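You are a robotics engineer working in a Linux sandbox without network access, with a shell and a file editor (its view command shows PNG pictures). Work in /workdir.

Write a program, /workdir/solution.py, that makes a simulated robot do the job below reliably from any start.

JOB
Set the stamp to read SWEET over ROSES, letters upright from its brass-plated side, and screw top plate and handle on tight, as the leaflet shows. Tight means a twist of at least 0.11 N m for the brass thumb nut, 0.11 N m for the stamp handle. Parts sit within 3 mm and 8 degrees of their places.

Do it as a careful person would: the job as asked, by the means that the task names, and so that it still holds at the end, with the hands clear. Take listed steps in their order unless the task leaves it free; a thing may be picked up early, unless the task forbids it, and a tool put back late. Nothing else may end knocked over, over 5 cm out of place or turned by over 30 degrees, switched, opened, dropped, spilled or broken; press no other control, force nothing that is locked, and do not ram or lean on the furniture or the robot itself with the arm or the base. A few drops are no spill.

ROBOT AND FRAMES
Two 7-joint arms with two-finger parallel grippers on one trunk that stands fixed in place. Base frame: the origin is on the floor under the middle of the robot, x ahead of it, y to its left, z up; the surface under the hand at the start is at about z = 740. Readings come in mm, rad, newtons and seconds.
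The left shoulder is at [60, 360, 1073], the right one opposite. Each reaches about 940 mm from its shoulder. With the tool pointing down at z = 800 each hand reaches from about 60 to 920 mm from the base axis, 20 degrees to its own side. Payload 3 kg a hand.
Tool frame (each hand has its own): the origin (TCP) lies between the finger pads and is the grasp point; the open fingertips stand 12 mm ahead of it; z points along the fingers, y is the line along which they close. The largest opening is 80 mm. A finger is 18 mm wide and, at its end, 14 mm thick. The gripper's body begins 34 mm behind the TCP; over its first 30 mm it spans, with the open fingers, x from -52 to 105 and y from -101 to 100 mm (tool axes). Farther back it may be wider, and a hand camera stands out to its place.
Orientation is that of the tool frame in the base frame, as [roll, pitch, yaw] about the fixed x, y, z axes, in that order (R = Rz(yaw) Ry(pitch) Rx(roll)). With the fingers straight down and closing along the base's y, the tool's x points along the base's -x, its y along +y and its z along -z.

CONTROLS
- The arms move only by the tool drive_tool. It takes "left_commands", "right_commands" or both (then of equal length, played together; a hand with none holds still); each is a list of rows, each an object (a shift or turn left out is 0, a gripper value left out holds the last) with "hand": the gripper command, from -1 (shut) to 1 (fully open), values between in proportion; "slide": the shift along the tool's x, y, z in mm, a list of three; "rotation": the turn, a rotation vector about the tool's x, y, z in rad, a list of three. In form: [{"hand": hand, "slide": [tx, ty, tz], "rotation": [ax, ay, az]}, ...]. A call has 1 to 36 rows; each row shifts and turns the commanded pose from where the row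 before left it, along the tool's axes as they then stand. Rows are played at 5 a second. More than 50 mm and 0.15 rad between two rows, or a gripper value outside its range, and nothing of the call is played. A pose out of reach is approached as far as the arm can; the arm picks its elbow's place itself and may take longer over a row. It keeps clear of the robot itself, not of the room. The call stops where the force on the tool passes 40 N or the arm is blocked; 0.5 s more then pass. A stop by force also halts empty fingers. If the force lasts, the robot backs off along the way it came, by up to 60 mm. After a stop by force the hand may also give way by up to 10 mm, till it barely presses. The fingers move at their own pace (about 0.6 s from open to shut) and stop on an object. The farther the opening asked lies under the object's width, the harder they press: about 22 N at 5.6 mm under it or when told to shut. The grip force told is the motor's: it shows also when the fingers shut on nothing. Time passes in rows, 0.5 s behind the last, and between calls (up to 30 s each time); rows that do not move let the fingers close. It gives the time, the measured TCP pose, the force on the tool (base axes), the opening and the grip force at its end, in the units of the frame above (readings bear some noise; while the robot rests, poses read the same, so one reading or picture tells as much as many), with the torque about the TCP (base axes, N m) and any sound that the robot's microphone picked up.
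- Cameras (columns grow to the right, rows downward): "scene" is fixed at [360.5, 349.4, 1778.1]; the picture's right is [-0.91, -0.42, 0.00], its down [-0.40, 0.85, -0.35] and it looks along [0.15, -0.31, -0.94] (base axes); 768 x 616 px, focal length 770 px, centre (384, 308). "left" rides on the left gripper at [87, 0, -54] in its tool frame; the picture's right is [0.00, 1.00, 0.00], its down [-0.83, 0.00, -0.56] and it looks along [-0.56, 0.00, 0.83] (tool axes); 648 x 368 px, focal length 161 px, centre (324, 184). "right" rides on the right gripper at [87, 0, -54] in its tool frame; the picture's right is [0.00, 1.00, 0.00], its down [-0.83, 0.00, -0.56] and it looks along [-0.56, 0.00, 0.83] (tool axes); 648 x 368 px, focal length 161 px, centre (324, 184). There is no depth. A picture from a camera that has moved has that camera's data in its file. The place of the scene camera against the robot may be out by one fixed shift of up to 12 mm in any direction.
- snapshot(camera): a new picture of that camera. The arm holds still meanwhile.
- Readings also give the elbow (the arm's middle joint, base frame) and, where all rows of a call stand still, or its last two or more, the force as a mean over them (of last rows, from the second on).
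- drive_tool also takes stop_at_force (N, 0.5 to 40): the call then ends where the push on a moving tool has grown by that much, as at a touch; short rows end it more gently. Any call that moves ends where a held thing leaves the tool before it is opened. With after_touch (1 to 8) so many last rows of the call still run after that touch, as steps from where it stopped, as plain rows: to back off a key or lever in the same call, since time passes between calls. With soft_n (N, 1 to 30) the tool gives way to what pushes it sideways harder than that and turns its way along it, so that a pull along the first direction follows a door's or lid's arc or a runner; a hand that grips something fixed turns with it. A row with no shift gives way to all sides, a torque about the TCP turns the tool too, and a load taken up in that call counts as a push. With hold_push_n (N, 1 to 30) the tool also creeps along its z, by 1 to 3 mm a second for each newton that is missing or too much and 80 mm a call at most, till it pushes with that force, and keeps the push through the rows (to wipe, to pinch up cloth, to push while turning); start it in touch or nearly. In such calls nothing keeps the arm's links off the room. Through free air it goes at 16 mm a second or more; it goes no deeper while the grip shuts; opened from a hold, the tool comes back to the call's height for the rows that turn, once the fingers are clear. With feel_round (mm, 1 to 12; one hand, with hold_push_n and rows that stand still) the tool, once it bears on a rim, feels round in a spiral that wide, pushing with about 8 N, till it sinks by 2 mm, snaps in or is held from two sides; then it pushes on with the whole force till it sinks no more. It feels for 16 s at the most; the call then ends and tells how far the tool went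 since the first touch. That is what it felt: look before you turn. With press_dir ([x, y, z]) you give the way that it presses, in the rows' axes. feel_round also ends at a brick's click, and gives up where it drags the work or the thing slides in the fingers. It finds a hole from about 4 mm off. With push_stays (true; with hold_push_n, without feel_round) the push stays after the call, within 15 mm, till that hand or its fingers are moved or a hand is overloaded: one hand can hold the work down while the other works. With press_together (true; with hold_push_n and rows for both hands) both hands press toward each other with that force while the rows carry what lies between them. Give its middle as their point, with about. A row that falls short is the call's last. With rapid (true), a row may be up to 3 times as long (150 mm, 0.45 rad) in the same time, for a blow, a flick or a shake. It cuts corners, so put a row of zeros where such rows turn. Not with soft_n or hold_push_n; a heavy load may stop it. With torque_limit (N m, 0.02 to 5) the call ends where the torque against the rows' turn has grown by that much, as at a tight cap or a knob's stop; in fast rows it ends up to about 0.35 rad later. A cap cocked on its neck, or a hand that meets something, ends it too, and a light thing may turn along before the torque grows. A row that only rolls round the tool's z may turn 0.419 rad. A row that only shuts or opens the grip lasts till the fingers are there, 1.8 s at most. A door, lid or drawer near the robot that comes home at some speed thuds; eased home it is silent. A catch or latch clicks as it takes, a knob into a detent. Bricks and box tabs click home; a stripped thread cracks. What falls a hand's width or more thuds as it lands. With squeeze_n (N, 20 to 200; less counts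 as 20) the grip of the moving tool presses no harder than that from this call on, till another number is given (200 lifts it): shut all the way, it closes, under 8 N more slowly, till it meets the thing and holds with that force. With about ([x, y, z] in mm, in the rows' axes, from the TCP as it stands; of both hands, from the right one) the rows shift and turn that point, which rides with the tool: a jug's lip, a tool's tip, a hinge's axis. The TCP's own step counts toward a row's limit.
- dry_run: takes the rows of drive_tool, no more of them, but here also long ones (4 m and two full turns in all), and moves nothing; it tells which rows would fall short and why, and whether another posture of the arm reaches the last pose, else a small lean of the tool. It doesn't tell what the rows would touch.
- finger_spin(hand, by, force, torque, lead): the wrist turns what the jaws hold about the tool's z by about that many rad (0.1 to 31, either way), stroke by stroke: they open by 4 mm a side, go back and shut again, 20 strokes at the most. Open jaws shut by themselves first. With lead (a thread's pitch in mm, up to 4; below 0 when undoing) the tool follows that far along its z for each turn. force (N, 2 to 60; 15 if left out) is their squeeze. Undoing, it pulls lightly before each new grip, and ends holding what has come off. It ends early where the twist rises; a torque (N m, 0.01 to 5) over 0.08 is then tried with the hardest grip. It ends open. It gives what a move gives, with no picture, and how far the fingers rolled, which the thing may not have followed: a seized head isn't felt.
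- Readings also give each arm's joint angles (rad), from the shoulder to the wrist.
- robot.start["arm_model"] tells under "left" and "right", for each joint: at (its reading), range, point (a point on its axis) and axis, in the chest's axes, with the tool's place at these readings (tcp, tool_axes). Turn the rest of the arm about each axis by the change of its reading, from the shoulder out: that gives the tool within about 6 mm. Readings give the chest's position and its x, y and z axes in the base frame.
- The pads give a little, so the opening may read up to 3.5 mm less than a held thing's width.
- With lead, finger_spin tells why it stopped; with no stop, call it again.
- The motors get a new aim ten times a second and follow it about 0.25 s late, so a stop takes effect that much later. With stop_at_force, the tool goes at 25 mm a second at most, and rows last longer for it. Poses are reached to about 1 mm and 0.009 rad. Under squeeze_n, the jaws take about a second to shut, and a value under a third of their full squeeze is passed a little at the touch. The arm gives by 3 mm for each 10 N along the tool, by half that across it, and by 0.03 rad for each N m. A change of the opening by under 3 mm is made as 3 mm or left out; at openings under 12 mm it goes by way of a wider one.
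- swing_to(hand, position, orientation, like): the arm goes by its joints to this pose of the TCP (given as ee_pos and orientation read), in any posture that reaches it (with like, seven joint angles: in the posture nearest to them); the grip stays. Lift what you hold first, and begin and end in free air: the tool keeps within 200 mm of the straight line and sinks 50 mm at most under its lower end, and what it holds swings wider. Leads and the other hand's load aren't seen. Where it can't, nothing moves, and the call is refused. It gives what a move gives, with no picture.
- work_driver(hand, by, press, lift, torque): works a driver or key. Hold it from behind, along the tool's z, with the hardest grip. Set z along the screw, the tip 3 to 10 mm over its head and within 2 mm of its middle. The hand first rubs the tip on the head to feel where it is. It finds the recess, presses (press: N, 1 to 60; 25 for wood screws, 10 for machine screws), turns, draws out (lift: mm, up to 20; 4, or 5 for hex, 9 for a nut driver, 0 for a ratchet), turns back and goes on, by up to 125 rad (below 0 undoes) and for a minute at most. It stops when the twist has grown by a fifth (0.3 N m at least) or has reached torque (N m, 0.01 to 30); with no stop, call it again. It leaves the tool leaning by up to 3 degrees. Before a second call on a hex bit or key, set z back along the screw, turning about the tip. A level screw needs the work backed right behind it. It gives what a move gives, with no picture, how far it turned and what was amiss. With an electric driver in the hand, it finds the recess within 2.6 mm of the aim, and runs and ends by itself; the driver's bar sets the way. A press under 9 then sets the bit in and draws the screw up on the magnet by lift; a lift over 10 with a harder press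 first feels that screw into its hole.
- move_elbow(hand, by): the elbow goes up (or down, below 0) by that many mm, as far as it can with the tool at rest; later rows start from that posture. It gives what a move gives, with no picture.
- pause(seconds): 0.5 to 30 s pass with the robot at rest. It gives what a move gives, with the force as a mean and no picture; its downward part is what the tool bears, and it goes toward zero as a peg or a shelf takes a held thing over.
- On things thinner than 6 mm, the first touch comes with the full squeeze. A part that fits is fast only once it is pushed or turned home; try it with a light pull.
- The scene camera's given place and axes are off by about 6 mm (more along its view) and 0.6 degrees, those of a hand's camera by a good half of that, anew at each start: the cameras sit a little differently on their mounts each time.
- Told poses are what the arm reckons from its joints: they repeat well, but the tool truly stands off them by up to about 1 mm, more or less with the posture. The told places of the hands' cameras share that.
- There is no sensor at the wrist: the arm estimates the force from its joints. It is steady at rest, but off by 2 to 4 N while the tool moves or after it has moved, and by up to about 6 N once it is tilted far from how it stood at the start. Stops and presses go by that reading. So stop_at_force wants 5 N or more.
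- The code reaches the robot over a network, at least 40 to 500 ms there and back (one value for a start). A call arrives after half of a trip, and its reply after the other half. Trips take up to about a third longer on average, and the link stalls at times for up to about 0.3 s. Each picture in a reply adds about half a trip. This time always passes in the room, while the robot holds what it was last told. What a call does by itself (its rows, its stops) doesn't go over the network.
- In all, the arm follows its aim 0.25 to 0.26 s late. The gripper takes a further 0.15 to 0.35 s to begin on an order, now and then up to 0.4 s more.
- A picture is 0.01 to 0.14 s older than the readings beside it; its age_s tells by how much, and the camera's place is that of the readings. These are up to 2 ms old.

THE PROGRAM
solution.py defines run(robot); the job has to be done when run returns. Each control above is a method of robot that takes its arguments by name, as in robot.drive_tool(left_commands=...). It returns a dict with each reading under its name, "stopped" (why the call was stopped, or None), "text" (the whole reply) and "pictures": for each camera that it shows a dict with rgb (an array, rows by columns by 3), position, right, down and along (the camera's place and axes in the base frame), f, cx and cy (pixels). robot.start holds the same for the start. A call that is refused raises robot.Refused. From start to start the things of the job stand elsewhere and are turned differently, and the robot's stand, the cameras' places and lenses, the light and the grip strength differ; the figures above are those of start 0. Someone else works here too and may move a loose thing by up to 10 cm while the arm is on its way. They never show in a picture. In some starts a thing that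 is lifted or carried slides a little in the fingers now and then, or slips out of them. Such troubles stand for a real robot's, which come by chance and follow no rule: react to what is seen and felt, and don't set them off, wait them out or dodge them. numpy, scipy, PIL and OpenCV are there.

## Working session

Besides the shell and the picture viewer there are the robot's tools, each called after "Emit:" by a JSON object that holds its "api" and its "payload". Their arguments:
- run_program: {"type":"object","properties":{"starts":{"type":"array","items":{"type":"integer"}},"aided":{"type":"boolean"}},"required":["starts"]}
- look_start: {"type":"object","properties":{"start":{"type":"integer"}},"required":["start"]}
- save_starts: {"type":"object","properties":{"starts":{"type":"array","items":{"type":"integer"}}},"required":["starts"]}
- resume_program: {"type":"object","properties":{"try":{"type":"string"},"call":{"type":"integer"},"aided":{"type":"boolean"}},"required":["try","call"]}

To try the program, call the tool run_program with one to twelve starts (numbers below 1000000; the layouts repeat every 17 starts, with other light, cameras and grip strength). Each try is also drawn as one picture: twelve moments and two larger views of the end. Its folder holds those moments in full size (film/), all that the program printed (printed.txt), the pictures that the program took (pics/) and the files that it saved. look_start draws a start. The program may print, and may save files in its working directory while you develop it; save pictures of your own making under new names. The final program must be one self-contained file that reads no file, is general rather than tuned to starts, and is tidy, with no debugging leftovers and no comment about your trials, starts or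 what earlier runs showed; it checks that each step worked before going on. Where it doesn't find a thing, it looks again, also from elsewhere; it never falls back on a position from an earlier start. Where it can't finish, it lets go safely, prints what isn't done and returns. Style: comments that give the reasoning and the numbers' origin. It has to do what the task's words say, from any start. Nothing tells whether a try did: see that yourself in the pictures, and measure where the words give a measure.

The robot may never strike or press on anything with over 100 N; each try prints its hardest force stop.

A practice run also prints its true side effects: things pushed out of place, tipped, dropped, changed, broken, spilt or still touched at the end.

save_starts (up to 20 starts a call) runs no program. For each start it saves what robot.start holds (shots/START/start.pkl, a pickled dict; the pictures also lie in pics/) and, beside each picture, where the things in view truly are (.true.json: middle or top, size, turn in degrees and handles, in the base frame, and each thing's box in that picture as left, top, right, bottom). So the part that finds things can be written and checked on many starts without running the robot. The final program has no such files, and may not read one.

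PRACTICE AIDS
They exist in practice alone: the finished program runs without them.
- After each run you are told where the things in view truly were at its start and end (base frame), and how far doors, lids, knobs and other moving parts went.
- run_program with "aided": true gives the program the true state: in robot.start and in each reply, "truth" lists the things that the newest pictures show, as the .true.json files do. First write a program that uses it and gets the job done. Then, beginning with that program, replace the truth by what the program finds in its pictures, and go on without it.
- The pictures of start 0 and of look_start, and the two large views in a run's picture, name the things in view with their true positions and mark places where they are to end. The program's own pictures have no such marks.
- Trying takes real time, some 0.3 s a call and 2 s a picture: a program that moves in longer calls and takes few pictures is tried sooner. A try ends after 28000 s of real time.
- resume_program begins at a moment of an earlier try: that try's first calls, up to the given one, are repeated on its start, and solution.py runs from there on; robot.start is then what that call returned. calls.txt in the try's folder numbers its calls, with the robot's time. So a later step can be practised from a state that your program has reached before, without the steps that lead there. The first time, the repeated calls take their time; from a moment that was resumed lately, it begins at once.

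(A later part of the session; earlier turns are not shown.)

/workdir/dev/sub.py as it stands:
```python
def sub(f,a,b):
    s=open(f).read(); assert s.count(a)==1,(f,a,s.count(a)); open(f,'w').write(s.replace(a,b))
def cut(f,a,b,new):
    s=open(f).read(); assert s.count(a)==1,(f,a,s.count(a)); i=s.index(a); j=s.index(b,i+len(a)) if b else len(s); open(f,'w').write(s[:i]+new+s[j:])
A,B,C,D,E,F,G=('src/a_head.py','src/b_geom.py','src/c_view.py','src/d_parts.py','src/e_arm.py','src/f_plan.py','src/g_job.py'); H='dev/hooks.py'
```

```bash
cd /workdir; ls; ls src dev; wc -l src/*.py; cat /tmp/e.py
```

```text
__pycache__
dev
pics
runs
shots
solution.py
src
start0
viz
dev:
base0.py
base1.py
build.sh
cache_011_start34.pkl
cache_011_start36.pkl
cache_011_start39.pkl
cache_011_start40.pkl
cache_011_start43.pkl
cache_011_start44.pkl
cache_012_start37.pkl
cache_012_start38.pkl
cache_012_start41.pkl
cache_012_start42.pkl
cache_012_start45.pkl
cache_012_start46.pkl
cache_012_start47.pkl
cache_012_start48.pkl
cache_012_start49.pkl
cache_012_start50.pkl
cal0.npy
cases
cutlog.py
d_parts_v1.py.bak
e1.py
e2.py
e3.py
e4.py
e5.py
e6.py
falls.sh
fit0.py
geo.py
hooks.py
lay.py
letters.pkl
lib.py
m1.py
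m2.py
mont.py
p1.py
res.py
scene_011_start34.pkl
scene_011_start36.pkl
scene_011_start39.pkl
scene_011_start40.pkl
scene_011_start43.pkl
scene_011_start44.pkl
solution_v27.py
src_v26
src_v27
src_v28
sub.py
t1.py
t10.py
t11.py
t12.py
t13.py
t14.py
t15.py
t16.py
t17.py
t18.py
t19.py
t2.py
t20.py
t3.py
t4.py
t5.py
t6.py
t7.py
t8.py
t9.py
v.py
x_drop.py
x_drop2.py
x_dry.py
x_p1.py
x_p12.py
x_slip.py
x_survey.py

src:
a_head.py
b_geom.py
c_view.py
d_parts.py
e_arm.py
f_plan.py
g_job.py
    45 src/a_head.py
   162 src/b_geom.py
   224 src/c_view.py
   731 src/d_parts.py
   189 src/e_arm.py
   290 src/f_plan.py
   548 src/g_job.py
  2189 total
exec(open('dev/sub.py').read())
sub(A,"from scipy.spatial import ConvexHull\n","from scipy.spatial import ConvexHull, QhullError\n")
sub(A,"PLATE_WIDTH, PLATE_LENGTH, PLATE_THICK, PLATE_STUD = 58.0, 152.0, 6.0, 8.0","PLATE_WIDTH, PLATE_LENGTH, PLATE_THICK = 58.0, 152.0, 6.0")
sub(A,'''    """A step went wrong in a way that a fresh attempt may mend."""
''','''    """A step went wrong in a way that a fresh attempt may mend."""


# A fit breaks down on a picture that shows too little; fresh pictures mend that as well.
TROUBLES = (Mishap, ValueError, IndexError, QhullError, cv2.error)
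''')
sub(B,"inv = np.linalg.inv\nUP = np.array([0.0, 0.0, 1.0])\n",'''def circle(degrees, span=360):
    """Angles in rad, in steps of so many degrees."""
    return np.radians(np.arange(0, span, degrees))


def shifted(pose, shift):
    return make_pose(pose[:3, 3] + shift, pose[:3, :3])


def at_height(pose, z):
    return shifted(pose, UP * (z - pose[2, 3]))


def turned(pose, turns):
    """The pose turned about its own z by each of these angles."""
    return [pose @ flat_pose(0, 0, 0, turn) for turn in turns]


def level_grid(centre, half_x, half_y, step):
    """Points on the level plane through centre; rows run along x, columns along y."""
    xs, ys = (np.arange(-int(half / step), int(half / step) + 1) for half in (half_x, half_y))
    return np.stack(np.meshgrid(xs, ys, [0.0], indexing="ij"), -1)[:, :, 0] * step + centre


def level_shifts(reach, step):
    return level_grid((0, 0, 0), reach, reach, step).reshape(-1, 3)


def cube_shifts(reach, step):
    return np.array(list(product(np.arange(-reach, reach + step / 2, step), repeat=3)))
''')
sub(B,"def rot(axis, angle):","inv, norm = np.linalg.inv, np.linalg.norm\nUP = np.array([0.0, 0.0, 1.0])\n\n\ndef rot(axis, angle):")
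cut(B,"\n\ndef shifted(pose, shift):\n    return make_pose(pose[:3, 3] + shift, pose[:3, :3])\n\n\ndef at_height(pose, z):\n    return shifted(pose, UP * (z - pose[2, 3]))\n"+"\n\ndef turned","\n\ndef level_grid","@@KEEP@@")
s=open(B).read(); i=s.index("\n\ndef shifted(pose, shift):"); s=s[:i]
s=s.replace("@@KEEP@@",'''

def shifted(pose, shift):
    return make_pose(pose[:3, 3] + shift, pose[:3, :3])


def at_height(pose, z):
    return shifted(pose, UP * (z - pose[2, 3]))


def turned(pose, turns):
    """The pose turned about its own z by each of these angles."""
    return [pose @ flat_pose(0, 0, 0, turn) for turn in turns]
'''); open(B,'w').write(s)
sub(B,"STOPS = [slab(x, y, 20, 20, 0, RACK_TOP) for x, y in product((33, -33), (73, -73))]     # round the holder","CORNER_STOPS = [slab(x, y, 20, 20, 0, RACK_TOP) for x, y in product((33, -33), (73, -73))]")
sub(B,"RESTS + STOPS +","RESTS + CORNER_STOPS +")
cut(B,"SHELVES = ([slab","POCKETS =",'''SHELVES = ([slab(-300, 0, 230, 1040, -1, 0), slab(165, 0, 180, 1040, -1, 0)]
           + [slab(-55, side * 410, 260, 220, -1, 0) for side in (1, -1)]
           + [BOARD] + RACKS + [DECK]
           + [slab(0, 0, 50, 110, 0, top) for top in (DECK_TOP - 16, DECK_TOP - 3, POST_TOP)])
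''')
# ---- c_view
cut(C,"    def on_level(","    def outside(","")
sub(C,"        self.set_mount(mount)\n        self.free","        self.evidence, self.screens = None, []      # see weigh_colours\n        self.set_mount(mount)\n        self.free")
sub(C,"        return any(box.distance(point) > 3 and box.crossing(self.eye, point) < 1 for box in self.screens)",'''        """Whether the holder, or what is fitted to it, stands before a point."""
        return any(box.distance(point) > 3 and box.crossing(self.eye, point) < 1
                   for box in self.screens)''')
cut(C,"    return values.reshape((-1,) + image.shape[2:])","\n\ndef rim(",'''    channels = image.shape[2:]
    return values.reshape((-1,) + channels)[:count].reshape(pixels.shape[:-1] + channels)
''')
sub(C,"            rows.append([(x, y, z) + out * reach + along * t, along, out if bright_inside else -out])","            point = (x, y, z) + out * reach + along * t\n            rows.append([point, along, out if bright_inside else -out])")
sub(C,"    along, dark = (view.project(points + 0.1 * edges[:, k] @ pose[:3, :3].T) - pixels for k in (1, 2))","    along, dark = (view.project(points + 0.1 * edges[:, k] @ pose[:3, :3].T) - pixels\n                   for k in (1, 2))")
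sub(C,"    return pixels + normals * (steps[inner] + between / 4)[:, None], (best == inner) & (peak > least)","    clear = (best == inner) & (peak > least)\n    return pixels + normals * (steps[inner] + between / 4)[:, None], clear")
cut(C,"def find_kit(views):","\n\ndef calibrate",'''def board_matches(views):
    """For each yaw, how well the board's pattern fits the pictures at best, and where.

    Red less blue is high on wood and near zero on the grey board and the green mat.
    """
    step = 5.0
    grid = level_grid((620, 0, TABLE_Z + RACK_TOP), 620, 760, step)     # all within reach
    total, weights = np.zeros((2,) + grid.shape[:2], np.float32)
    for view in views:
        colour = sample(view.rgb, view.project(grid)).astype(np.float32)
        weight = view.sees(grid) / norm(grid - view.eye, axis=-1) ** 4
        total += weight * np.clip(colour[..., 0] - colour[..., 2], 0, 110)
        weights += weight
    warmth = total / np.maximum(weights, 1e-20)

    def summed(image, kernel):
        return cv2.filter2D(image, -1, kernel.astype(np.float32), borderType=cv2.BORDER_CONSTANT)

    patch = level_grid((0, 0, 5), 350, 350, step)
    for yaw in circle(3) - np.pi:
        local = patch @ rot("z", yaw)
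        board = BOARD.distance(local) < 0
        racks = np.any([rack.distance(local) < 0 for rack in RACKS], 0)
        pattern = np.where(board, racks + 0.5 * (DECK.distance(local + 10 * UP) < 0), 0)
        pattern = np.where(board, pattern - pattern[board].mean(), 0).astype(np.float32)
        variance = summed(warmth ** 2, board) - summed(warmth, board) ** 2 / board.sum()
        variance = np.maximum(variance, 25.0 * board.sum())     # an even patch matches nothing
        score = summed(warmth, pattern) / np.sqrt(variance * (pattern ** 2).sum())
        x, y, _ = grid[np.unravel_index(score.argmax(), score.shape)]
        yield score.max(), flat_pose(x, y, TABLE_Z, yaw)


def find_kit(views):
    """The kit's frame, by its two pale racks on the dark board; None if it isn't seen."""
    guesses = [pose for _, pose in sorted(board_matches(views), key=first, reverse=True)]
    fits = []
    for turn in (0, np.pi):     # the outline is nearly the same either way; the holes decide
        guess = next(pose for pose in guesses
                     if abs(wrap(yaw_of(pose) - yaw_of(guesses[0]) - turn)) < 0.2)
        x, share = fit_edges(lambda x: guess @ flat_pose(*x), (15, 15, 4, 0.05),
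                             lambda kit: rack_sights(views, kit), (6, 5, 4, 3, 2))
        fits.append((share, guess @ flat_pose(*x)))
    share, kit = max(fits, key=first)
    return kit if share > 0.3 else None
''')
sub(A,"from itertools import chain, islice, product\n","from itertools import chain, islice, product\nfrom operator import itemgetter\n")
sub(B,"inv, norm = np.linalg.inv, np.linalg.norm\n","inv, norm = np.linalg.inv, np.linalg.norm\nfirst, second = itemgetter(0), itemgetter(1)        # keys for ranking pairs\n")
# ---- e_arm
cut(E,'''        """How awkward a pose is''','''            span = np.linalg.norm(to_wrist)''','''        """How awkward a pose is for the arm with its elbow up; infinite if out of reach.

        Upper arm and forearm make a triangle in the upright plane through the wrist.
        """
        position, along = tool[:3, 3] - self.shoulder, tool[:3, 2]
        forearm = position * (1, 1, 0)
        for _ in range(4):      # the wrist sits off the tool's axis, toward the forearm
            offset = unit(forearm - (forearm @ along) * along)
            to_wrist = position - self.hand_length * along - self.hand_offset * offset
''')
cut(E,'''        """Poses along the straight line''','''        return [tool_pose(c[:3]''','''        """Poses along the straight line to goal, the wrist turning the way that it can.
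        The steps keep within a row's limits of 50 mm and 0.15 rad."""
        a, b = (np.r_[pose[:3, 3], self.unwound(pose), tool_angles(pose)[1]]
                for pose in (start, goal))
        count = int(max(norm((b - a)[:3]) / step, norm((b - a)[3:]) / turn)) + 1
''')
sub(E,"    def call(self, control, **arguments):\n",'    def call(self, control, **arguments):\n        """Use a control, take over its readings and check that a held part is still there."""\n')
sub(E,'''            stopped = self.call("drive_tool", **{self.name + "_commands": rows}, **options)["stopped"]
            if stopped:
                return stopped
''','''            reply = self.call("drive_tool", **{self.name + "_commands": rows}, **options)
            if reply["stopped"]:
                return reply["stopped"]
''')
sub(E,"for pose in poses[:36]:","for pose in poses[:ROWS]:"); sub(E,"poses = poses[36:]","poses = poses[ROWS:]")
sub(E,"class Arm:\n","ROWS = 36       # in one call, at most\n\n\nclass Arm:\n")
sub(E,"        for attempt in range(2):","        for _ in range(2):")
sub(E,"            if np.linalg.norm(miss[:3, 3]) < 4 and Rotation.from_matrix(miss[:3, :3]).magnitude() < 0.04:","            if norm(miss[:3, 3]) < 4 and Rotation.from_matrix(miss[:3, :3]).magnitude() < 0.04:")
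cut(E,"            count = int(np.linalg.norm(position - start","        self.swing(rest)",'''            points = np.linspace(start[:3, 3], position, int(norm(position - start[:3, 3]) / 30) + 2)
            self.play([make_pose(point, start[:3, :3]) for point in points[1:]])
'''.replace("points = np.linspace(start[:3, 3], position, int(norm(position - start[:3, 3]) / 30) + 2)","count = int(norm(position - start[:3, 3]) / 30) + 2\n            points = np.linspace(start[:3, 3], position, count)"))
cut(E,"        like = [-self.side * heading","\n    def feel(",'''        roll = self.side * (self.unwound(goal) - heading)
        self.call("swing_to", hand=self.name,
                  position=(goal[:3, 3] + UP * (self.zero or 0.0)).tolist(),
                  orientation=Rotation.from_matrix(goal[:3, :3]).as_euler("xyz").tolist(),
                  like=[-self.side * heading, 0.25, 0.0, 2.1, 0.0, 0.8, roll])
''')
sub(E,'''        stopped = self.call("finger_spin", hand=self.name, by=angle, lead=pitch, torque=twist)["stopped"]''','''        reply = self.call("finger_spin", hand=self.name, by=angle, lead=pitch, torque=twist)''')
sub(E,'''        return stopped is not None and "torque asked" in stopped''','''        return "torque asked" in (reply["stopped"] or "")''')
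sub(E,'''        """Creep down toward goal; returns whether something was touched on the way."""''','''        """Creep down toward goal; returns whether something was touched on the way.
        The force reads up to 4 N off while the tool moves, hence the limit."""''')
for f in (B,C,E):
    s=open(f).read().replace("inv, norm = np.linalg.inv, np.linalg.norm","@@").replace("np.linalg.norm(","norm(").replace("@@","inv, norm = np.linalg.inv, np.linalg.norm"); open(f,'w').write(s.rstrip('\n')+'\n')
s=open(E).read(); open(E,'w').write('\n'+s if not s.startswith('\n\n') else s)
```

```bash
cd /workdir; cat dev/sub.py dev/build.sh; for f in a_head b_geom c_view e_arm; do diff -q src/$f.py dev/src_v28/$f.py; done; cat dev/src_v28/a_head.py dev/src_v28/b_geom.py
```

```text
def sub(f,a,b):
    s=open(f).read(); assert s.count(a)==1,(f,a,s.count(a)); open(f,'w').write(s.replace(a,b))
def cut(f,a,b,new):
    s=open(f).read(); assert s.count(a)==1,(f,a,s.count(a)); i=s.index(a); j=s.index(b,i+len(a)) if b else len(s); open(f,'w').write(s[:i]+new+s[j:])
A,B,C,D,E,F,G=('src/a_head.py','src/b_geom.py','src/c_view.py','src/d_parts.py','src/e_arm.py','src/f_plan.py','src/g_job.py'); H='dev/hooks.py'
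#!/bin/bash
# build.sh [extra files...]  -> solution.py
cd /workdir; cat src/*.py "$@" > solution.py; python3 -m py_compile solution.py && wc -l solution.py
Files src/a_head.py and dev/src_v28/a_head.py differ
"""Set the title stamp to SWEET over ROSES and screw its plate and handle on.

Plan
  1. Find the project board and calibrate both hand cameras on its racks.
  2. Survey the table for the loose parts.
  3. Follow the leaflet: far row, near row, top plate, thumb nuts, handle.

Each part is looked at again right before it is gripped, measured in the fingers and
checked in its place. A part that lies on its side is first stood up, and one that
cannot go to its place in one grip is first set down nearer. After any mishap the part
is searched for anew and the step is repeated.

Units are mm, rad, N and N m. A pose is a 4 x 4 matrix.
"""
from dataclasses import dataclass
from functools import lru_cache
from itertools import chain, islice, product

import cv2
import numpy as np
from scipy import ndimage
from scipy.spatial import ConvexHull
from scipy.spatial.transform import Rotation

# --------------------------------------------------------------------------------------
# Dimensions, measured in calibrated hand-camera pictures. The kit's frame lies on the
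# table under the holder's middle; x points away from the brass plate, y to the left.
# --------------------------------------------------------------------------------------
TABLE_Z = 740.0                     # from the task; each arm makes it exact by a touch
BOARD_TOP, RACK_TOP, REST_TOP = 9.0, 16.0, 17.0
DECK_TOP = 27.0                     # the holder's face with the pockets
POST_TOP = 43.0                     # its two posts, level with the seated letters
STUD_TOP, STUD_Y, STUD_RADIUS = 56.0, 67.0, 2.5
POCKET, POCKET_PITCH, ROW_X = 16.0, 22.0, 17.0
RACK_HOLE = 16.5
RACK_HOLES = [(x, side * 187.0 + y) for side in (1, -1)
              for x, y in ((20, -52), (20, 0), (20, 52), (-40, -26), (-40, 26))]
REST_X, REST_Y = -125.0, 40.0       # the two rests that carry the plate

HEAD, STEM, RUBBER = 19.0, 15.0, 13.0           # widths of a letter block's three steps
BLOCK_HEIGHT, HEAD_FOOT, STEM_FOOT = 32.0, 16.0, 3.0
PLATE_WIDTH, PLATE_LENGTH, PLATE_THICK, PLATE_STUD = 58.0, 152.0, 6.0, 8.0

WORDS = ("SWEET", "ROSES")          # far row, near row


class Mishap(Exception):
    """A step went wrong in a way that a fresh attempt may mend."""


# --------------------------------------------------------------------------------------
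# Geometry
# --------------------------------------------------------------------------------------
def rot(axis, angle):
    return Rotation.from_euler(axis, angle).as_matrix()


def make_pose(origin=(0, 0, 0), axes=np.eye(3)):
    pose = np.eye(4)
    pose[:3, :3], pose[:3, 3] = axes, origin
    return pose


def flat_pose(x, y, z, yaw):
    return make_pose((x, y, z), rot("z", yaw))


def small_pose(six):
    """The pose of a shift (first three numbers) and a rotation vector (last three)."""
    return make_pose(six[:3], Rotation.from_rotvec(six[3:]).as_matrix())


def carry(pose, points):
    return np.asarray(points, float) @ pose[:3, :3].T + pose[:3, 3]


def yaw_of(pose):
    return float(np.arctan2(pose[1, 0], pose[0, 0]))


def wrap(angle):
    return (angle + np.pi) % (2 * np.pi) - np.pi


def unit(v):
    return v / np.maximum(np.linalg.norm(v, axis=-1, keepdims=True), 1e-9)


def bell(x, width):
    """A bell curve with long tails, for errors that are now and then much larger."""
    return (1 + (x / width) ** 2 / 5) ** -3


inv = np.linalg.inv
UP = np.array([0.0, 0.0, 1.0])


@dataclass
class Box:
    """A cuboid, by its least and greatest corner in the frame of a pose."""
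    low: tuple
    high: tuple
    pose: np.ndarray = None

    def __post_init__(self):
        self.low, self.high = np.array(self.low, float), np.array(self.high, float)
        self.pose = np.eye(4) if self.pose is None else self.pose

    def moved(self, pose):
        return Box(self.low, self.high, pose @ self.pose)

    def corners(self):
        return carry(self.pose, list(product(*zip(self.low, self.high))))

    def distance(self, points):
        """Distance of each point from the surface, below zero inside."""
        local = carry(inv(self.pose), points)
        out = np.maximum(self.low - local, local - self.high)
        return np.linalg.norm(np.maximum(out, 0), axis=-1) + np.minimum(out.max(-1), 0)

    def crossing(self, starts, ends, grow=0.0):
        """The share of each line's length at which it enters; infinite if it misses."""
        back = inv(self.pose)
        start = carry(back, starts)
        way = carry(back, ends) - start
        way[np.abs(way) < 1e-9] = 1e-9
        a, b = (self.low - grow - start) / way, (self.high + grow - start) / way
        enter, leave = np.minimum(a, b).max(-1), np.maximum(a, b).min(-1)
        return np.where((enter < leave) & (leave > 0), enter, np.inf)

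    def top(self, points):
        """The height of its upper side at these places; minus infinity beside it."""
        ground = np.asarray(points) * (1, 1, 0)
        return 2000 * (1 - self.crossing(ground + 2000 * UP, ground))

    def surface(self, spacing):
        """Points all over its faces."""
        ticks = [np.linspace(a, b, int(np.ceil((b - a) / spacing)) + 1)
                 for a, b in zip(self.low, self.high)]
        grid = np.stack(np.meshgrid(*ticks), -1).reshape(-1, 3)
        return carry(self.pose, grid[((grid == self.low) | (grid == self.high)).any(1)])


def slab(x, y, size_x, size_y, bottom, top):
    return Box((x - size_x / 2, y - size_y / 2, bottom), (x + size_x / 2, y + size_y / 2, top))


BOARD = slab(-55, 0, 260, 600, 0, BOARD_TOP)
RACKS = [slab(-10, side * 187, 100, 144, 0, RACK_TOP) for side in (1, -1)]
RESTS = [slab(REST_X, side * REST_Y, 36, 12, 0, REST_TOP) for side in (1, -1)]
STOPS = [slab(x, y, 20, 20, 0, RACK_TOP) for x, y in product((33, -33), (73, -73))]     # round the holder
DECK = slab(0, 0, 72, 152, BOARD_TOP, DECK_TOP)
POSTS = [slab(0, side * STUD_Y, 32, 16, DECK_TOP, POST_TOP) for side in (1, -1)]
STUDS = [slab(0, side * STUD_Y, 5, 5, POST_TOP, STUD_TOP) for side in (1, -1)]
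BRASS_PLATE = slab(-37, 0, 2, 50, 11, 25)
FIXTURES = RACKS + RESTS + STOPS + [DECK, BRASS_PLATE] + POSTS + STUDS
# Where a loose part may rest: the table round the board, the board, the racks, and the
# holder, on which a block can be deep in a pocket, in its mouth, or on top of others.
SHELVES = ([slab(-300, 0, 230, 1040, -1, 0), slab(165, 0, 180, 1040, -1, 0)]
           + [slab(-55, side * 410, 260, 220, -1, 0) for side in (1, -1)] + [BOARD] + RACKS + [DECK]
           + [slab(0, 0, 50, 110, 0, top) for top in (DECK_TOP - 16, DECK_TOP - 3, POST_TOP)])
POCKETS = [(x, (2 - k) * POCKET_PITCH) for x in (ROW_X, -ROW_X) for k in range(5)]
BLOCK = [slab(0, 0, HEAD, HEAD, HEAD_FOOT, BLOCK_HEIGHT),
         slab(0, 0, STEM, STEM, STEM_FOOT, HEAD_FOOT),
         slab(0, 0, RUBBER, RUBBER, 0, STEM_FOOT)]


def hand_boxes(opening):
    """The gripper in its tool frame: the task's figures, refined from pictures of it."""
    boxes = [Box((-21, -102, -70), (21, 102, -34)),             # body
             Box((-32, -102, -125), (32, 102, -70)),
             Box((-52, -18, -90), (-28, 18, -40)),              # the box on its back
             Box((-18, -15, -24), (18, 15, 0), make_pose((83, 0, -52), rot("y", -0.6))),
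             Box((20, -8, -104), (90, 8, -72)),                 # camera, above, and its stalk
             Box((-60, -60, -280), (60, 60, -125))]             # wrist
    for side in (1, -1):
        for inner, outer, half, low, high in ((0, 14, 9, -8, 12), (3, 21, 10, -21, -8),
                                              (6, 28, 11, -34, -21)):
            a, b = sorted((side * (opening / 2 + inner), side * (opening / 2 + outer)))
            boxes.append(Box((-half, a, low), (half, b, high)))
    return boxes


CAMERA = np.array([87.0, 0.0, -54.0])       # in the tool's frame
DOWN = np.diag([-1.0, 1.0, -1.0])


def tool_pose(position, yaw=0.0, lean=0.0):
    """Fingers down, closing along a level line. At yaw 0 the camera is on the robot's
    side. A lean above 0 turns the tool about the closing line and lifts the camera."""
    return make_pose(position, rot("z", yaw) @ DOWN @ rot("y", lean))


def tool_angles(tool):
    """Yaw and lean of a tool pose."""
    yaw = np.arctan2(-tool[0, 1], tool[1, 1])
    along = DOWN @ rot("z", -yaw) @ tool[:3, 2]
    return float(yaw), float(np.arctan2(along[0], along[2]))


def shifted(pose, shift):
    return make_pose(pose[:3, 3] + shift, pose[:3, :3])


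def at_height(pose, z):
    return shifted(pose, UP * (z - pose[2, 3]))
```

```bash
cd /workdir; cat dev/src_v28/c_view.py dev/src_v28/e_arm.py
```

```text
# --------------------------------------------------------------------------------------
# Pictures and model fitting
# --------------------------------------------------------------------------------------
class View:
    """A hand camera's picture, with the tool's pose and opening when it was taken."""

    def __init__(self, picture, tool, opening, mount):
        self.rgb = picture["rgb"]
        u, _, vt = np.linalg.svd(np.array([picture[k] for k in ("right", "down", "along")]).T)
        self.told = make_pose(picture["position"], u @ vt)
        self.focal = picture["f"]
        self.centre = np.array([picture["cx"], picture["cy"]]) - 0.5    # of pixel indices
        self.tool, self.opening = tool, opening
        self.lifted = 0.0       # how much higher than told the hand has turned out to be
        self.set_mount(mount)
        self.free = self.outside([box.moved(tool) for box in hand_boxes(opening)], 3)

    def set_mount(self, mount):
        """Correct the told camera pose by how the camera really sits on its mount."""
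        self.camera = self.told @ small_pose(mount)
        self.eye = self.camera[:3, 3]

    def correct(self, change):
        """Correct the pose from which the picture was taken."""
        self.camera, self.tool = change @ self.camera, change @ self.tool
        self.eye, self.lifted = self.camera[:3, 3], self.lifted + change[2, 3]

    def depth(self, points):
        return (np.asarray(points) - self.eye) @ self.camera[:3, 2]

    def project(self, points):
        local = (np.asarray(points) - self.eye) @ self.camera[:3, :3]
        return local[..., :2] / np.maximum(local[..., 2:], 1e-3) * self.focal + self.centre

    def on_level(self, pixels, z):
        """Where the pixels' lines of sight meet the level plane at height z."""
        flat = (np.asarray(pixels, float) - self.centre) / self.focal
        way = np.concatenate([flat, np.ones_like(flat[..., :1])], -1) @ self.camera[:3, :3].T
        return self.eye + way * (z - self.eye[2]) / way[..., 2:]

    def outside(self, boxes, margin):
        """A mask of the pixels that lie at least margin pixels off all these boxes."""
        covered = np.zeros(self.rgb.shape[:2], np.uint8)
        for box in boxes:
            points = box.corners()
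            if self.depth(points).min() < 15:           # cut off what is behind the lens
                points = box.surface(12)
                points = points[self.depth(points) >= 15]
            if len(points):
                hull = cv2.convexHull(np.round(self.project(points)).astype(np.int32))
                cv2.fillConvexPoly(covered, hull, 1)
        return 1 - cv2.dilate(covered, np.ones((2 * margin + 1,) * 2, np.uint8))

    def sees(self, points):
        """Whether each point falls in the picture and clear of the hand itself."""
        pixels = self.project(points)
        inside = ((pixels > 2) & (pixels < np.array(self.rgb.shape[1::-1]) - 3)).all(-1)
        return inside & (sample(self.free, pixels, cv2.INTER_NEAREST) > 0)

    def hidden(self, point):
        return any(box.distance(point) > 3 and box.crossing(self.eye, point) < 1 for box in self.screens)


def sample(image, pixels, method=cv2.INTER_LINEAR):
    """The image's values at an array of pixel places of any shape."""
    flat = np.clip(pixels.reshape(-1, 2), -9999, 9999).astype(np.float32)
    count, width = len(flat), 1024                      # remap wants a bounded 2-D map
    grid = np.zeros(((count // width + 1) * width, 2), np.float32)
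    grid[:count] = flat
    values = cv2.remap(image, grid.reshape(-1, width, 2), None, method,
                       borderMode=cv2.BORDER_REPLICATE)
    return values.reshape((-1,) + image.shape[2:])[:count].reshape(pixels.shape[:-1] + image.shape[2:])


def level_grid(centre, half_x, half_y, step):
    """Points on the level plane through centre; rows run along x, columns along y."""
    xs, ys = (np.arange(-int(half / step), int(half / step) + 1) * step for half in (half_x, half_y))
    return np.stack(np.meshgrid(xs, ys, [0.0], indexing="ij"), -1)[:, :, 0] + centre


def rim(x, y, z, size_x, size_y, bright_inside, spacing=3.0):
    """Edge samples round a level rectangle, as rows of point, tangent, way to the dark."""
    rows = []
    for axis, side in product((0, 1), (1, -1)):
        out, along = np.eye(3)[axis] * side, np.eye(3)[1 - axis]
        reach, length = (size_x, size_y)[axis] / 2, (size_y, size_x)[axis] - 3.0
        for t in np.linspace(-length / 2, length / 2, int(length / spacing) + 1):
            rows.append([(x, y, z) + out * reach + along * t, along, out if bright_inside else -out])
    return np.array(rows)


def edge_frames(view, pose, edges):
    """Pixels of posed edge samples, and unit normals in the picture toward the dark side."""
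    points = carry(pose, edges[:, 0])
    pixels = view.project(points)
    along, dark = (view.project(points + 0.1 * edges[:, k] @ pose[:3, :3].T) - pixels for k in (1, 2))
    normal = unit(along)[:, ::-1] * (1, -1)
    return pixels, normal * np.where((normal * dark).sum(1) < 0, -1, 1)[:, None]


def edge_slopes(image, pixels, normals, reach):
    """How steeply the image falls along each normal, in quarter pixels out to +-reach."""
    steps = np.arange(-reach - 1, reach + 1.1, 0.25)
    lines = pixels[:, None] + normals[:, None] * steps[:, None]
    beside = normals[:, None, ::-1] * (0.7, -0.7)
    profile = sum(sample(image, lines + k * beside) for k in (-1, 0, 1)) / 3
    slope = -4 * ndimage.gaussian_filter1d(profile, 2.0, axis=1, order=1)
    return steps[4:-4], slope[:, 4:-4]


def find_edges(image, pixels, normals, reach, least):
    """The steepest fall near each pixel: its place, and whether there is a clear one."""
    steps, slope = edge_slopes(image, pixels, normals, reach)
    if slope.ndim == 3:                                 # colours: a change either way counts
        slope = np.linalg.norm(slope, axis=2)
    best = (slope * (1 - 0.3 * (steps / reach) ** 2)).argmax(1)
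    inner, rows = np.clip(best, 1, len(steps) - 2), np.arange(len(pixels))
    before, peak, after = (slope[rows, inner + k] for k in (-1, 0, 1))
    between = np.clip(0.5 * (before - after) / np.minimum(before - 2 * peak + after, -1e-6), -2, 2)
    return pixels + normals * (steps[inner] + between / 4)[:, None], (best == inner) & (peak > least)


def fit_edges(place, spread, sights, reaches=(4, 2.5, 1.5)):
    """Fit parameters so that a model's edges fall on those in the pictures.

    place(x) gives the model's pose for the parameters x, which start at zero and have
    the prior deviations spread. sights(pose) lists, for each picture, the view, the
    image to search, the least slope that counts and the edge samples that it shows.
    Returns the parameters and the share of the samples that agree with them.
    """
    spread = np.array(spread, float)
    x, share = np.zeros(len(spread)), 0.0
    for reach in reaches:
        found, total = [], 0
        for view, image, least, edges in sights(place(x)):
            if len(edges):
                pixels, normals = edge_frames(view, place(x), edges)
                spots, clear = find_edges(image, pixels, normals, reach, least)
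                found.append((view, edges[clear, 0], spots[clear], normals[clear]))
                total += len(edges)
        if sum(len(points) for _, points, _, _ in found) < 8:
            return x, 0.0

        def misfit(x):
            pose = place(x)
            return np.concatenate([((view.project(carry(pose, points)) - spots) * normals).sum(1)
                                   for view, points, spots, normals in found])

        for _ in range(4):
            error = misfit(x)
            slopes = np.array([(misfit(x + step) - error) / step.sum()
                               for step in np.diag(spread * 1e-3)]).T
            # Cauchy weights. Neighbouring samples err together, so each counts as one of 1 px.
            weighted = slopes.T / (1 + (error / (0.25 * reach)) ** 2)
            x = x - np.linalg.solve(weighted @ slopes + np.diag(spread ** -2.0),
                                    weighted @ error + x / spread ** 2)
        share = float((np.abs(misfit(x)) < 0.8).sum() / total)
    return x, share


RACK_EDGES = np.vstack([rim(-10, side * 187, RACK_TOP, 100, 144, True, 5) for side in (1, -1)]
                       + [rim(x, y, RACK_TOP, RACK_HOLE, RACK_HOLE, False) for x, y in RACK_HOLES])


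def red_of(view):
    return view.rgb[..., 0].astype(np.float32)


def rack_sights(views, kit):
    """The racks' edges, pale on the dark board, where the pictures show them large enough."""
    points = carry(kit, RACK_EDGES[:, 0])
    for view in views:
        shown = view.sees(points) & (np.linalg.norm(points - view.eye, axis=1) < 480)
        yield view, red_of(view), 5.0, RACK_EDGES[shown]


def find_kit(views):
    """The kit's frame, by its two pale racks on the dark board; None if it isn't seen."""
    step = 5.0
    grid = level_grid((620, 0, TABLE_Z + RACK_TOP), 620, 760, step)
    total, weights = np.zeros((2,) + grid.shape[:2], np.float32)
    for view in views:
        colour = sample(view.rgb, view.project(grid)).astype(np.float32)
        weight = view.sees(grid) / np.linalg.norm(grid - view.eye, axis=-1) ** 4
        total += weight * np.clip(colour[..., 0] - colour[..., 2], 0, 110)
        weights += weight
    warmth = total / np.maximum(weights, 1e-20)
    patch, matches = level_grid((0, 0, 5), 350, 350, step), []
    for yaw in np.radians(np.arange(-180, 180, 3)):
        local = patch @ rot("z", yaw)
        board = BOARD.distance(local) < 0
        racks = np.any([rack.distance(local) < 0 for rack in RACKS], 0)
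        pattern = np.where(board, racks + 0.5 * (DECK.distance(local + 10 * UP) < 0), 0)
        pattern = np.where(board, pattern - pattern[board].mean(), 0).astype(np.float32)
        sums = [cv2.filter2D(image, -1, kernel.astype(np.float32), borderType=cv2.BORDER_CONSTANT)
                for image, kernel in ((warmth, pattern), (warmth, board), (warmth ** 2, board))]
        variance = np.maximum(sums[2] - sums[1] ** 2 / board.sum(), 25.0 * board.sum())
        score = sums[0] / np.sqrt(variance * (pattern ** 2).sum())
        x, y, _ = grid[np.unravel_index(score.argmax(), score.shape)]
        matches.append((score.max(), yaw, flat_pose(x, y, TABLE_Z, yaw)))
    # The outline is nearly the same after half a turn; the racks' holes decide.
    _, best_yaw, _ = max(matches, key=lambda m: m[0])
    fits = []
    for turn in (0, np.pi):
        guess = max((m for m in matches if abs(wrap(m[1] - best_yaw - turn)) < 0.2), key=lambda m: m[0])[2]
        x, share = fit_edges(lambda x: guess @ flat_pose(*x), (15, 15, 4, 0.05),
                             lambda kit: rack_sights(views, kit), (6, 5, 4, 3, 2))
        fits.append((share, guess @ flat_pose(*x)))
    share, kit = max(fits, key=lambda fit: fit[0])
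    return kit if share > 0.3 else None


def calibrate(views, kit):
    """Fit one camera's mount and the kit's frame to views of the racks from many sides."""
    def place(x):
        for view in views:
            view.set_mount(x[3:])
        return kit @ flat_pose(x[0], x[1], 0, x[2])

    # The mount's deviations are the task's, about 3 mm and 0.3 degrees, with some to spare.
    x, share = fit_edges(place, (8, 8, 0.03, 4, 4, 6, 0.007, 0.007, 0.007),
                         lambda pose: rack_sights(views, pose), (8, 6, 4, 3, 2, 1.5))
    return x[3:], place(x), share

# --------------------------------------------------------------------------------------
# The arms
# --------------------------------------------------------------------------------------
class Arm:
    """One arm with its gripper and camera. Both arms share the latest readings."""

    def __init__(self, robot, name, readings):
        self.robot, self.name, self.readings = robot, name, readings
        self.side = 1 if name == "left" else -1
        self.mount = np.zeros(6)        # how its camera sits off the told place
        self.zero = None                # by how much it tells its height too high
        self.grip = None                # how it holds a part, while it does
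        self.tried = []                 # the tool's poses at all its grips
        model = robot.start["arm_model"][name]
        joints = np.array(model["point"])
        self.shoulder = joints[0] + robot.start["chest position"]
        self.upper = np.linalg.norm(joints[3] - joints[0])
        self.fore = np.linalg.norm(joints[4] - joints[3])
        self.fore_bend = np.arccos(abs(unit(joints[4] - joints[3]) @ model["axis"][4]))
        to_tool = (model["tcp"] - joints[5]) @ np.array(model["tool_axes"]).T
        self.hand_length, self.hand_offset = abs(to_tool[2]), np.hypot(*to_tool[:2])
        self.roll_range = model["range"][6]

    @property
    def tool(self):
        return make_pose(self.levelled(self.readings[self.name + "_ee_pos"]),
                         rot("xyz", self.readings[self.name + "_orientation"]))

    @property
    def opening(self):
        return self.readings[self.name + "_width"]

    @property
    def joints(self):
        return self.readings[self.name + "_joint angles"]

    @property
    def elbow(self):
        return self.readings[self.name + "_elbow"][2]

    @property
    def flipped(self):
        """Whether its first joint has swung round. It then stands off its readings in
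        another way than when it was calibrated, by some millimetres."""
        return abs(self.joints[0]) > 1.6

    def levelled(self, position):
        return position - UP * (self.zero or 0.0)

    def heading(self, position):
        return np.arctan2(*(position - self.shoulder)[1::-1])

    def unwound(self, tool):
        """The tool's yaw, counted so that the wrist need not pass its end stops."""
        here = np.allclose(tool, self.tool)
        roll = self.joints[6] if here else np.mean(self.roll_range)
        middle = self.heading(tool[:3, 3]) + self.side * roll
        return middle + wrap(tool_angles(tool)[0] - middle)

    def strain(self, tool):
        """How awkward a pose is for the arm with its elbow up; infinite if out of reach."""
        position, along = tool[:3, 3], tool[:3, 2]
        forearm = np.append((position - self.shoulder)[:2], 0.0)
        for _ in range(4):      # the wrist sits off the tool's axis, toward the forearm
            offset = unit(forearm - (forearm @ along) * along)
            to_wrist = position - self.hand_length * along - self.hand_offset * offset - self.shoulder
            span = np.linalg.norm(to_wrist)
            at_wrist = np.arccos(np.clip((span ** 2 + self.fore ** 2 - self.upper ** 2)
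                                         / (2 * span * self.fore), -1, 1))
            pitch = np.arcsin(to_wrist[2] / span) - at_wrist - self.fore_bend
            level = unit(to_wrist * (1, 1, 0))
            forearm = level * np.cos(pitch) + UP * np.sin(pitch)
            bend = np.arccos(np.clip(forearm @ along, -1, 1))
            if bend < 0.2 and 250 < span < 0.8 * (self.upper + self.fore):
                return 1.2      # a straight wrist: the arm gets there by swinging its elbow out
        twist = np.arccos(np.clip(unit(np.cross(forearm, along)) @ np.cross(UP, level), -1, 1))
        roll = self.side * np.arctan2(-offset @ tool[:3, 1], -offset @ tool[:3, 0])
        roll = abs(wrap(roll - np.mean(self.roll_range))) - np.ptp(self.roll_range) / 2
        slack = self.upper + self.fore - span
        # Keep off the stretched or folded elbow and the wrist's end stops.
        if slack < 8 or span < 250 or twist > 2.0 or roll > -0.15:
            return np.inf
        return 10 / slack + 0.1 / bend + 0.3 * twist ** 2 - 0.1 / roll

    def grudge(self, tool):
        """An extra cost for repeating a grip: the part is still there, so it did no good."""
        return 1.5 * sum(bell(np.abs(tool - old)[:3, :3].max(), 0.25) for old in self.tried
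                         if np.linalg.norm((tool - old)[:3, 3]) < 15)

    def between(self, start, goal, step, turn=0.14):
        """Poses along the straight line to goal, the wrist turning the way that it can."""
        a, b = (np.r_[pose[:3, 3], self.unwound(pose), tool_angles(pose)[1]] for pose in (start, goal))
        count = int(max(np.linalg.norm((b - a)[:3]) / step, np.linalg.norm((b - a)[3:]) / turn)) + 1
        return [tool_pose(c[:3], *c[3:]) for c in np.linspace(a, b, count + 1)[1:-1]] + [goal]

    def call(self, control, **arguments):
        try:
            reply = getattr(self.robot, control)(**arguments)
        except self.robot.Refused as refusal:
            raise Mishap(f"the {self.name} arm refused: {refusal}") from refusal
        self.readings.update(reply)
        if self.grip and abs(self.opening - self.grip.width) > 3.5:
            kind, self.grip = self.grip.kind, None
            raise Mishap(f"the {kind.name} slipped out of the fingers")
        return reply

    def play(self, poses, opening=None, **options):
        """Drive through the poses; returns why the arm stopped short, or None."""
        while poses:
            rows, last = [], self.tool
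            for pose in poses[:36]:
                step, last = inv(last) @ pose, pose
                rows.append({"slide": step[:3, 3].tolist(),
                             "rotation": Rotation.from_matrix(step[:3, :3]).as_rotvec().tolist()})
            if opening is not None:
                rows[0]["hand"] = opening / 40 - 1
            stopped = self.call("drive_tool", **{self.name + "_commands": rows}, **options)["stopped"]
            if stopped:
                return stopped
            poses = poses[36:]
            if poses:           # go on from where the arm really got
                poses = self.between(self.tool, poses[0], 45) + poses[1:]
        return None

    def move(self, *goals, step=40.0, opening=None):
        """Move through free air along straight lines, more gently with a part."""
        step = min(step, 25.0) if self.grip else step
        for attempt in range(2):
            poses, last = [], self.tool
            for goal in goals:
                poses, last = poses + self.between(last, goal, step), goal
            stopped = self.play(poses, opening)
            if stopped:
                raise Mishap(f"the {self.name} arm was stopped: {stopped}")
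            miss = inv(goals[-1]) @ self.tool
            if np.linalg.norm(miss[:3, 3]) < 4 and Rotation.from_matrix(miss[:3, :3]).magnitude() < 0.04:
                return
            goals = goals[-1:]
        raise Mishap(f"the {self.name} arm fell short")

    def retreat(self, rest):
        """Get out of any posture: up and back without turning, then by the joints."""
        for position in (self.tool[:3, 3] + 60 * UP, rest[:3, 3]):
            start = self.tool
            count = int(np.linalg.norm(position - start[:3, 3]) / 30) + 2
            self.play([make_pose(point, start[:3, :3]) for point in np.linspace(start[:3, 3], position, count)[1:]])
        self.swing(rest)

    def swing(self, goal):
        """Go by the joints, into the plain posture with the elbow up."""
        heading = self.heading(goal[:3, 3])
        like = [-self.side * heading, 0.25, 0.0, 2.1, 0.0, 0.8, self.side * (self.unwound(goal) - heading)]
        self.call("swing_to", hand=self.name, position=(goal[:3, 3] + UP * (self.zero or 0.0)).tolist(), like=like,
                  orientation=Rotation.from_matrix(goal[:3, :3]).as_euler("xyz").tolist())

    def feel(self, goal, step=1.5, force=6.0):
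        """Creep down toward goal; returns whether something was touched on the way."""
        stopped = self.play(self.between(self.tool, goal, step), stop_at_force=force)
        return stopped is not None or (self.tool - goal)[2, 3] > 2.5      # the stop comes late

    def settle(self, goal, tolerance=0.3, tries=3):
        """The joints stick by about half a millimetre: nudge until the error is small."""
        for _ in range(tries):
            if np.linalg.norm((self.tool - goal)[:2, 3]) < tolerance:
                break
            self.play([goal])

    def set_opening(self, opening):
        return self.play([self.tool], opening)

    def let_go(self, opening):
        self.grip = None
        self.set_opening(opening)

    def spin(self, angle, pitch, twist, opening):
        """Turn what is between the fingers and let go; returns whether the twist was reached."""
        self.grip, elbow = None, self.elbow
        stopped = self.call("finger_spin", hand=self.name, by=angle, lead=pitch, torque=twist)["stopped"]
        self.set_opening(opening)       # a spin that is cut short leaves the fingers shut
        if self.elbow < elbow - 30:     # the strokes let the elbow sink till the wrist has no room
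            self.call("move_elbow", hand=self.name, by=elbow - self.elbow)
        return stopped is not None and "torque asked" in stopped

    def look(self):
        picture = self.robot.snapshot(camera=self.name)["pictures"][self.name]
        picture = dict(picture, position=self.levelled(picture["position"]))
        return View(picture, self.tool, self.opening, self.mount)
```

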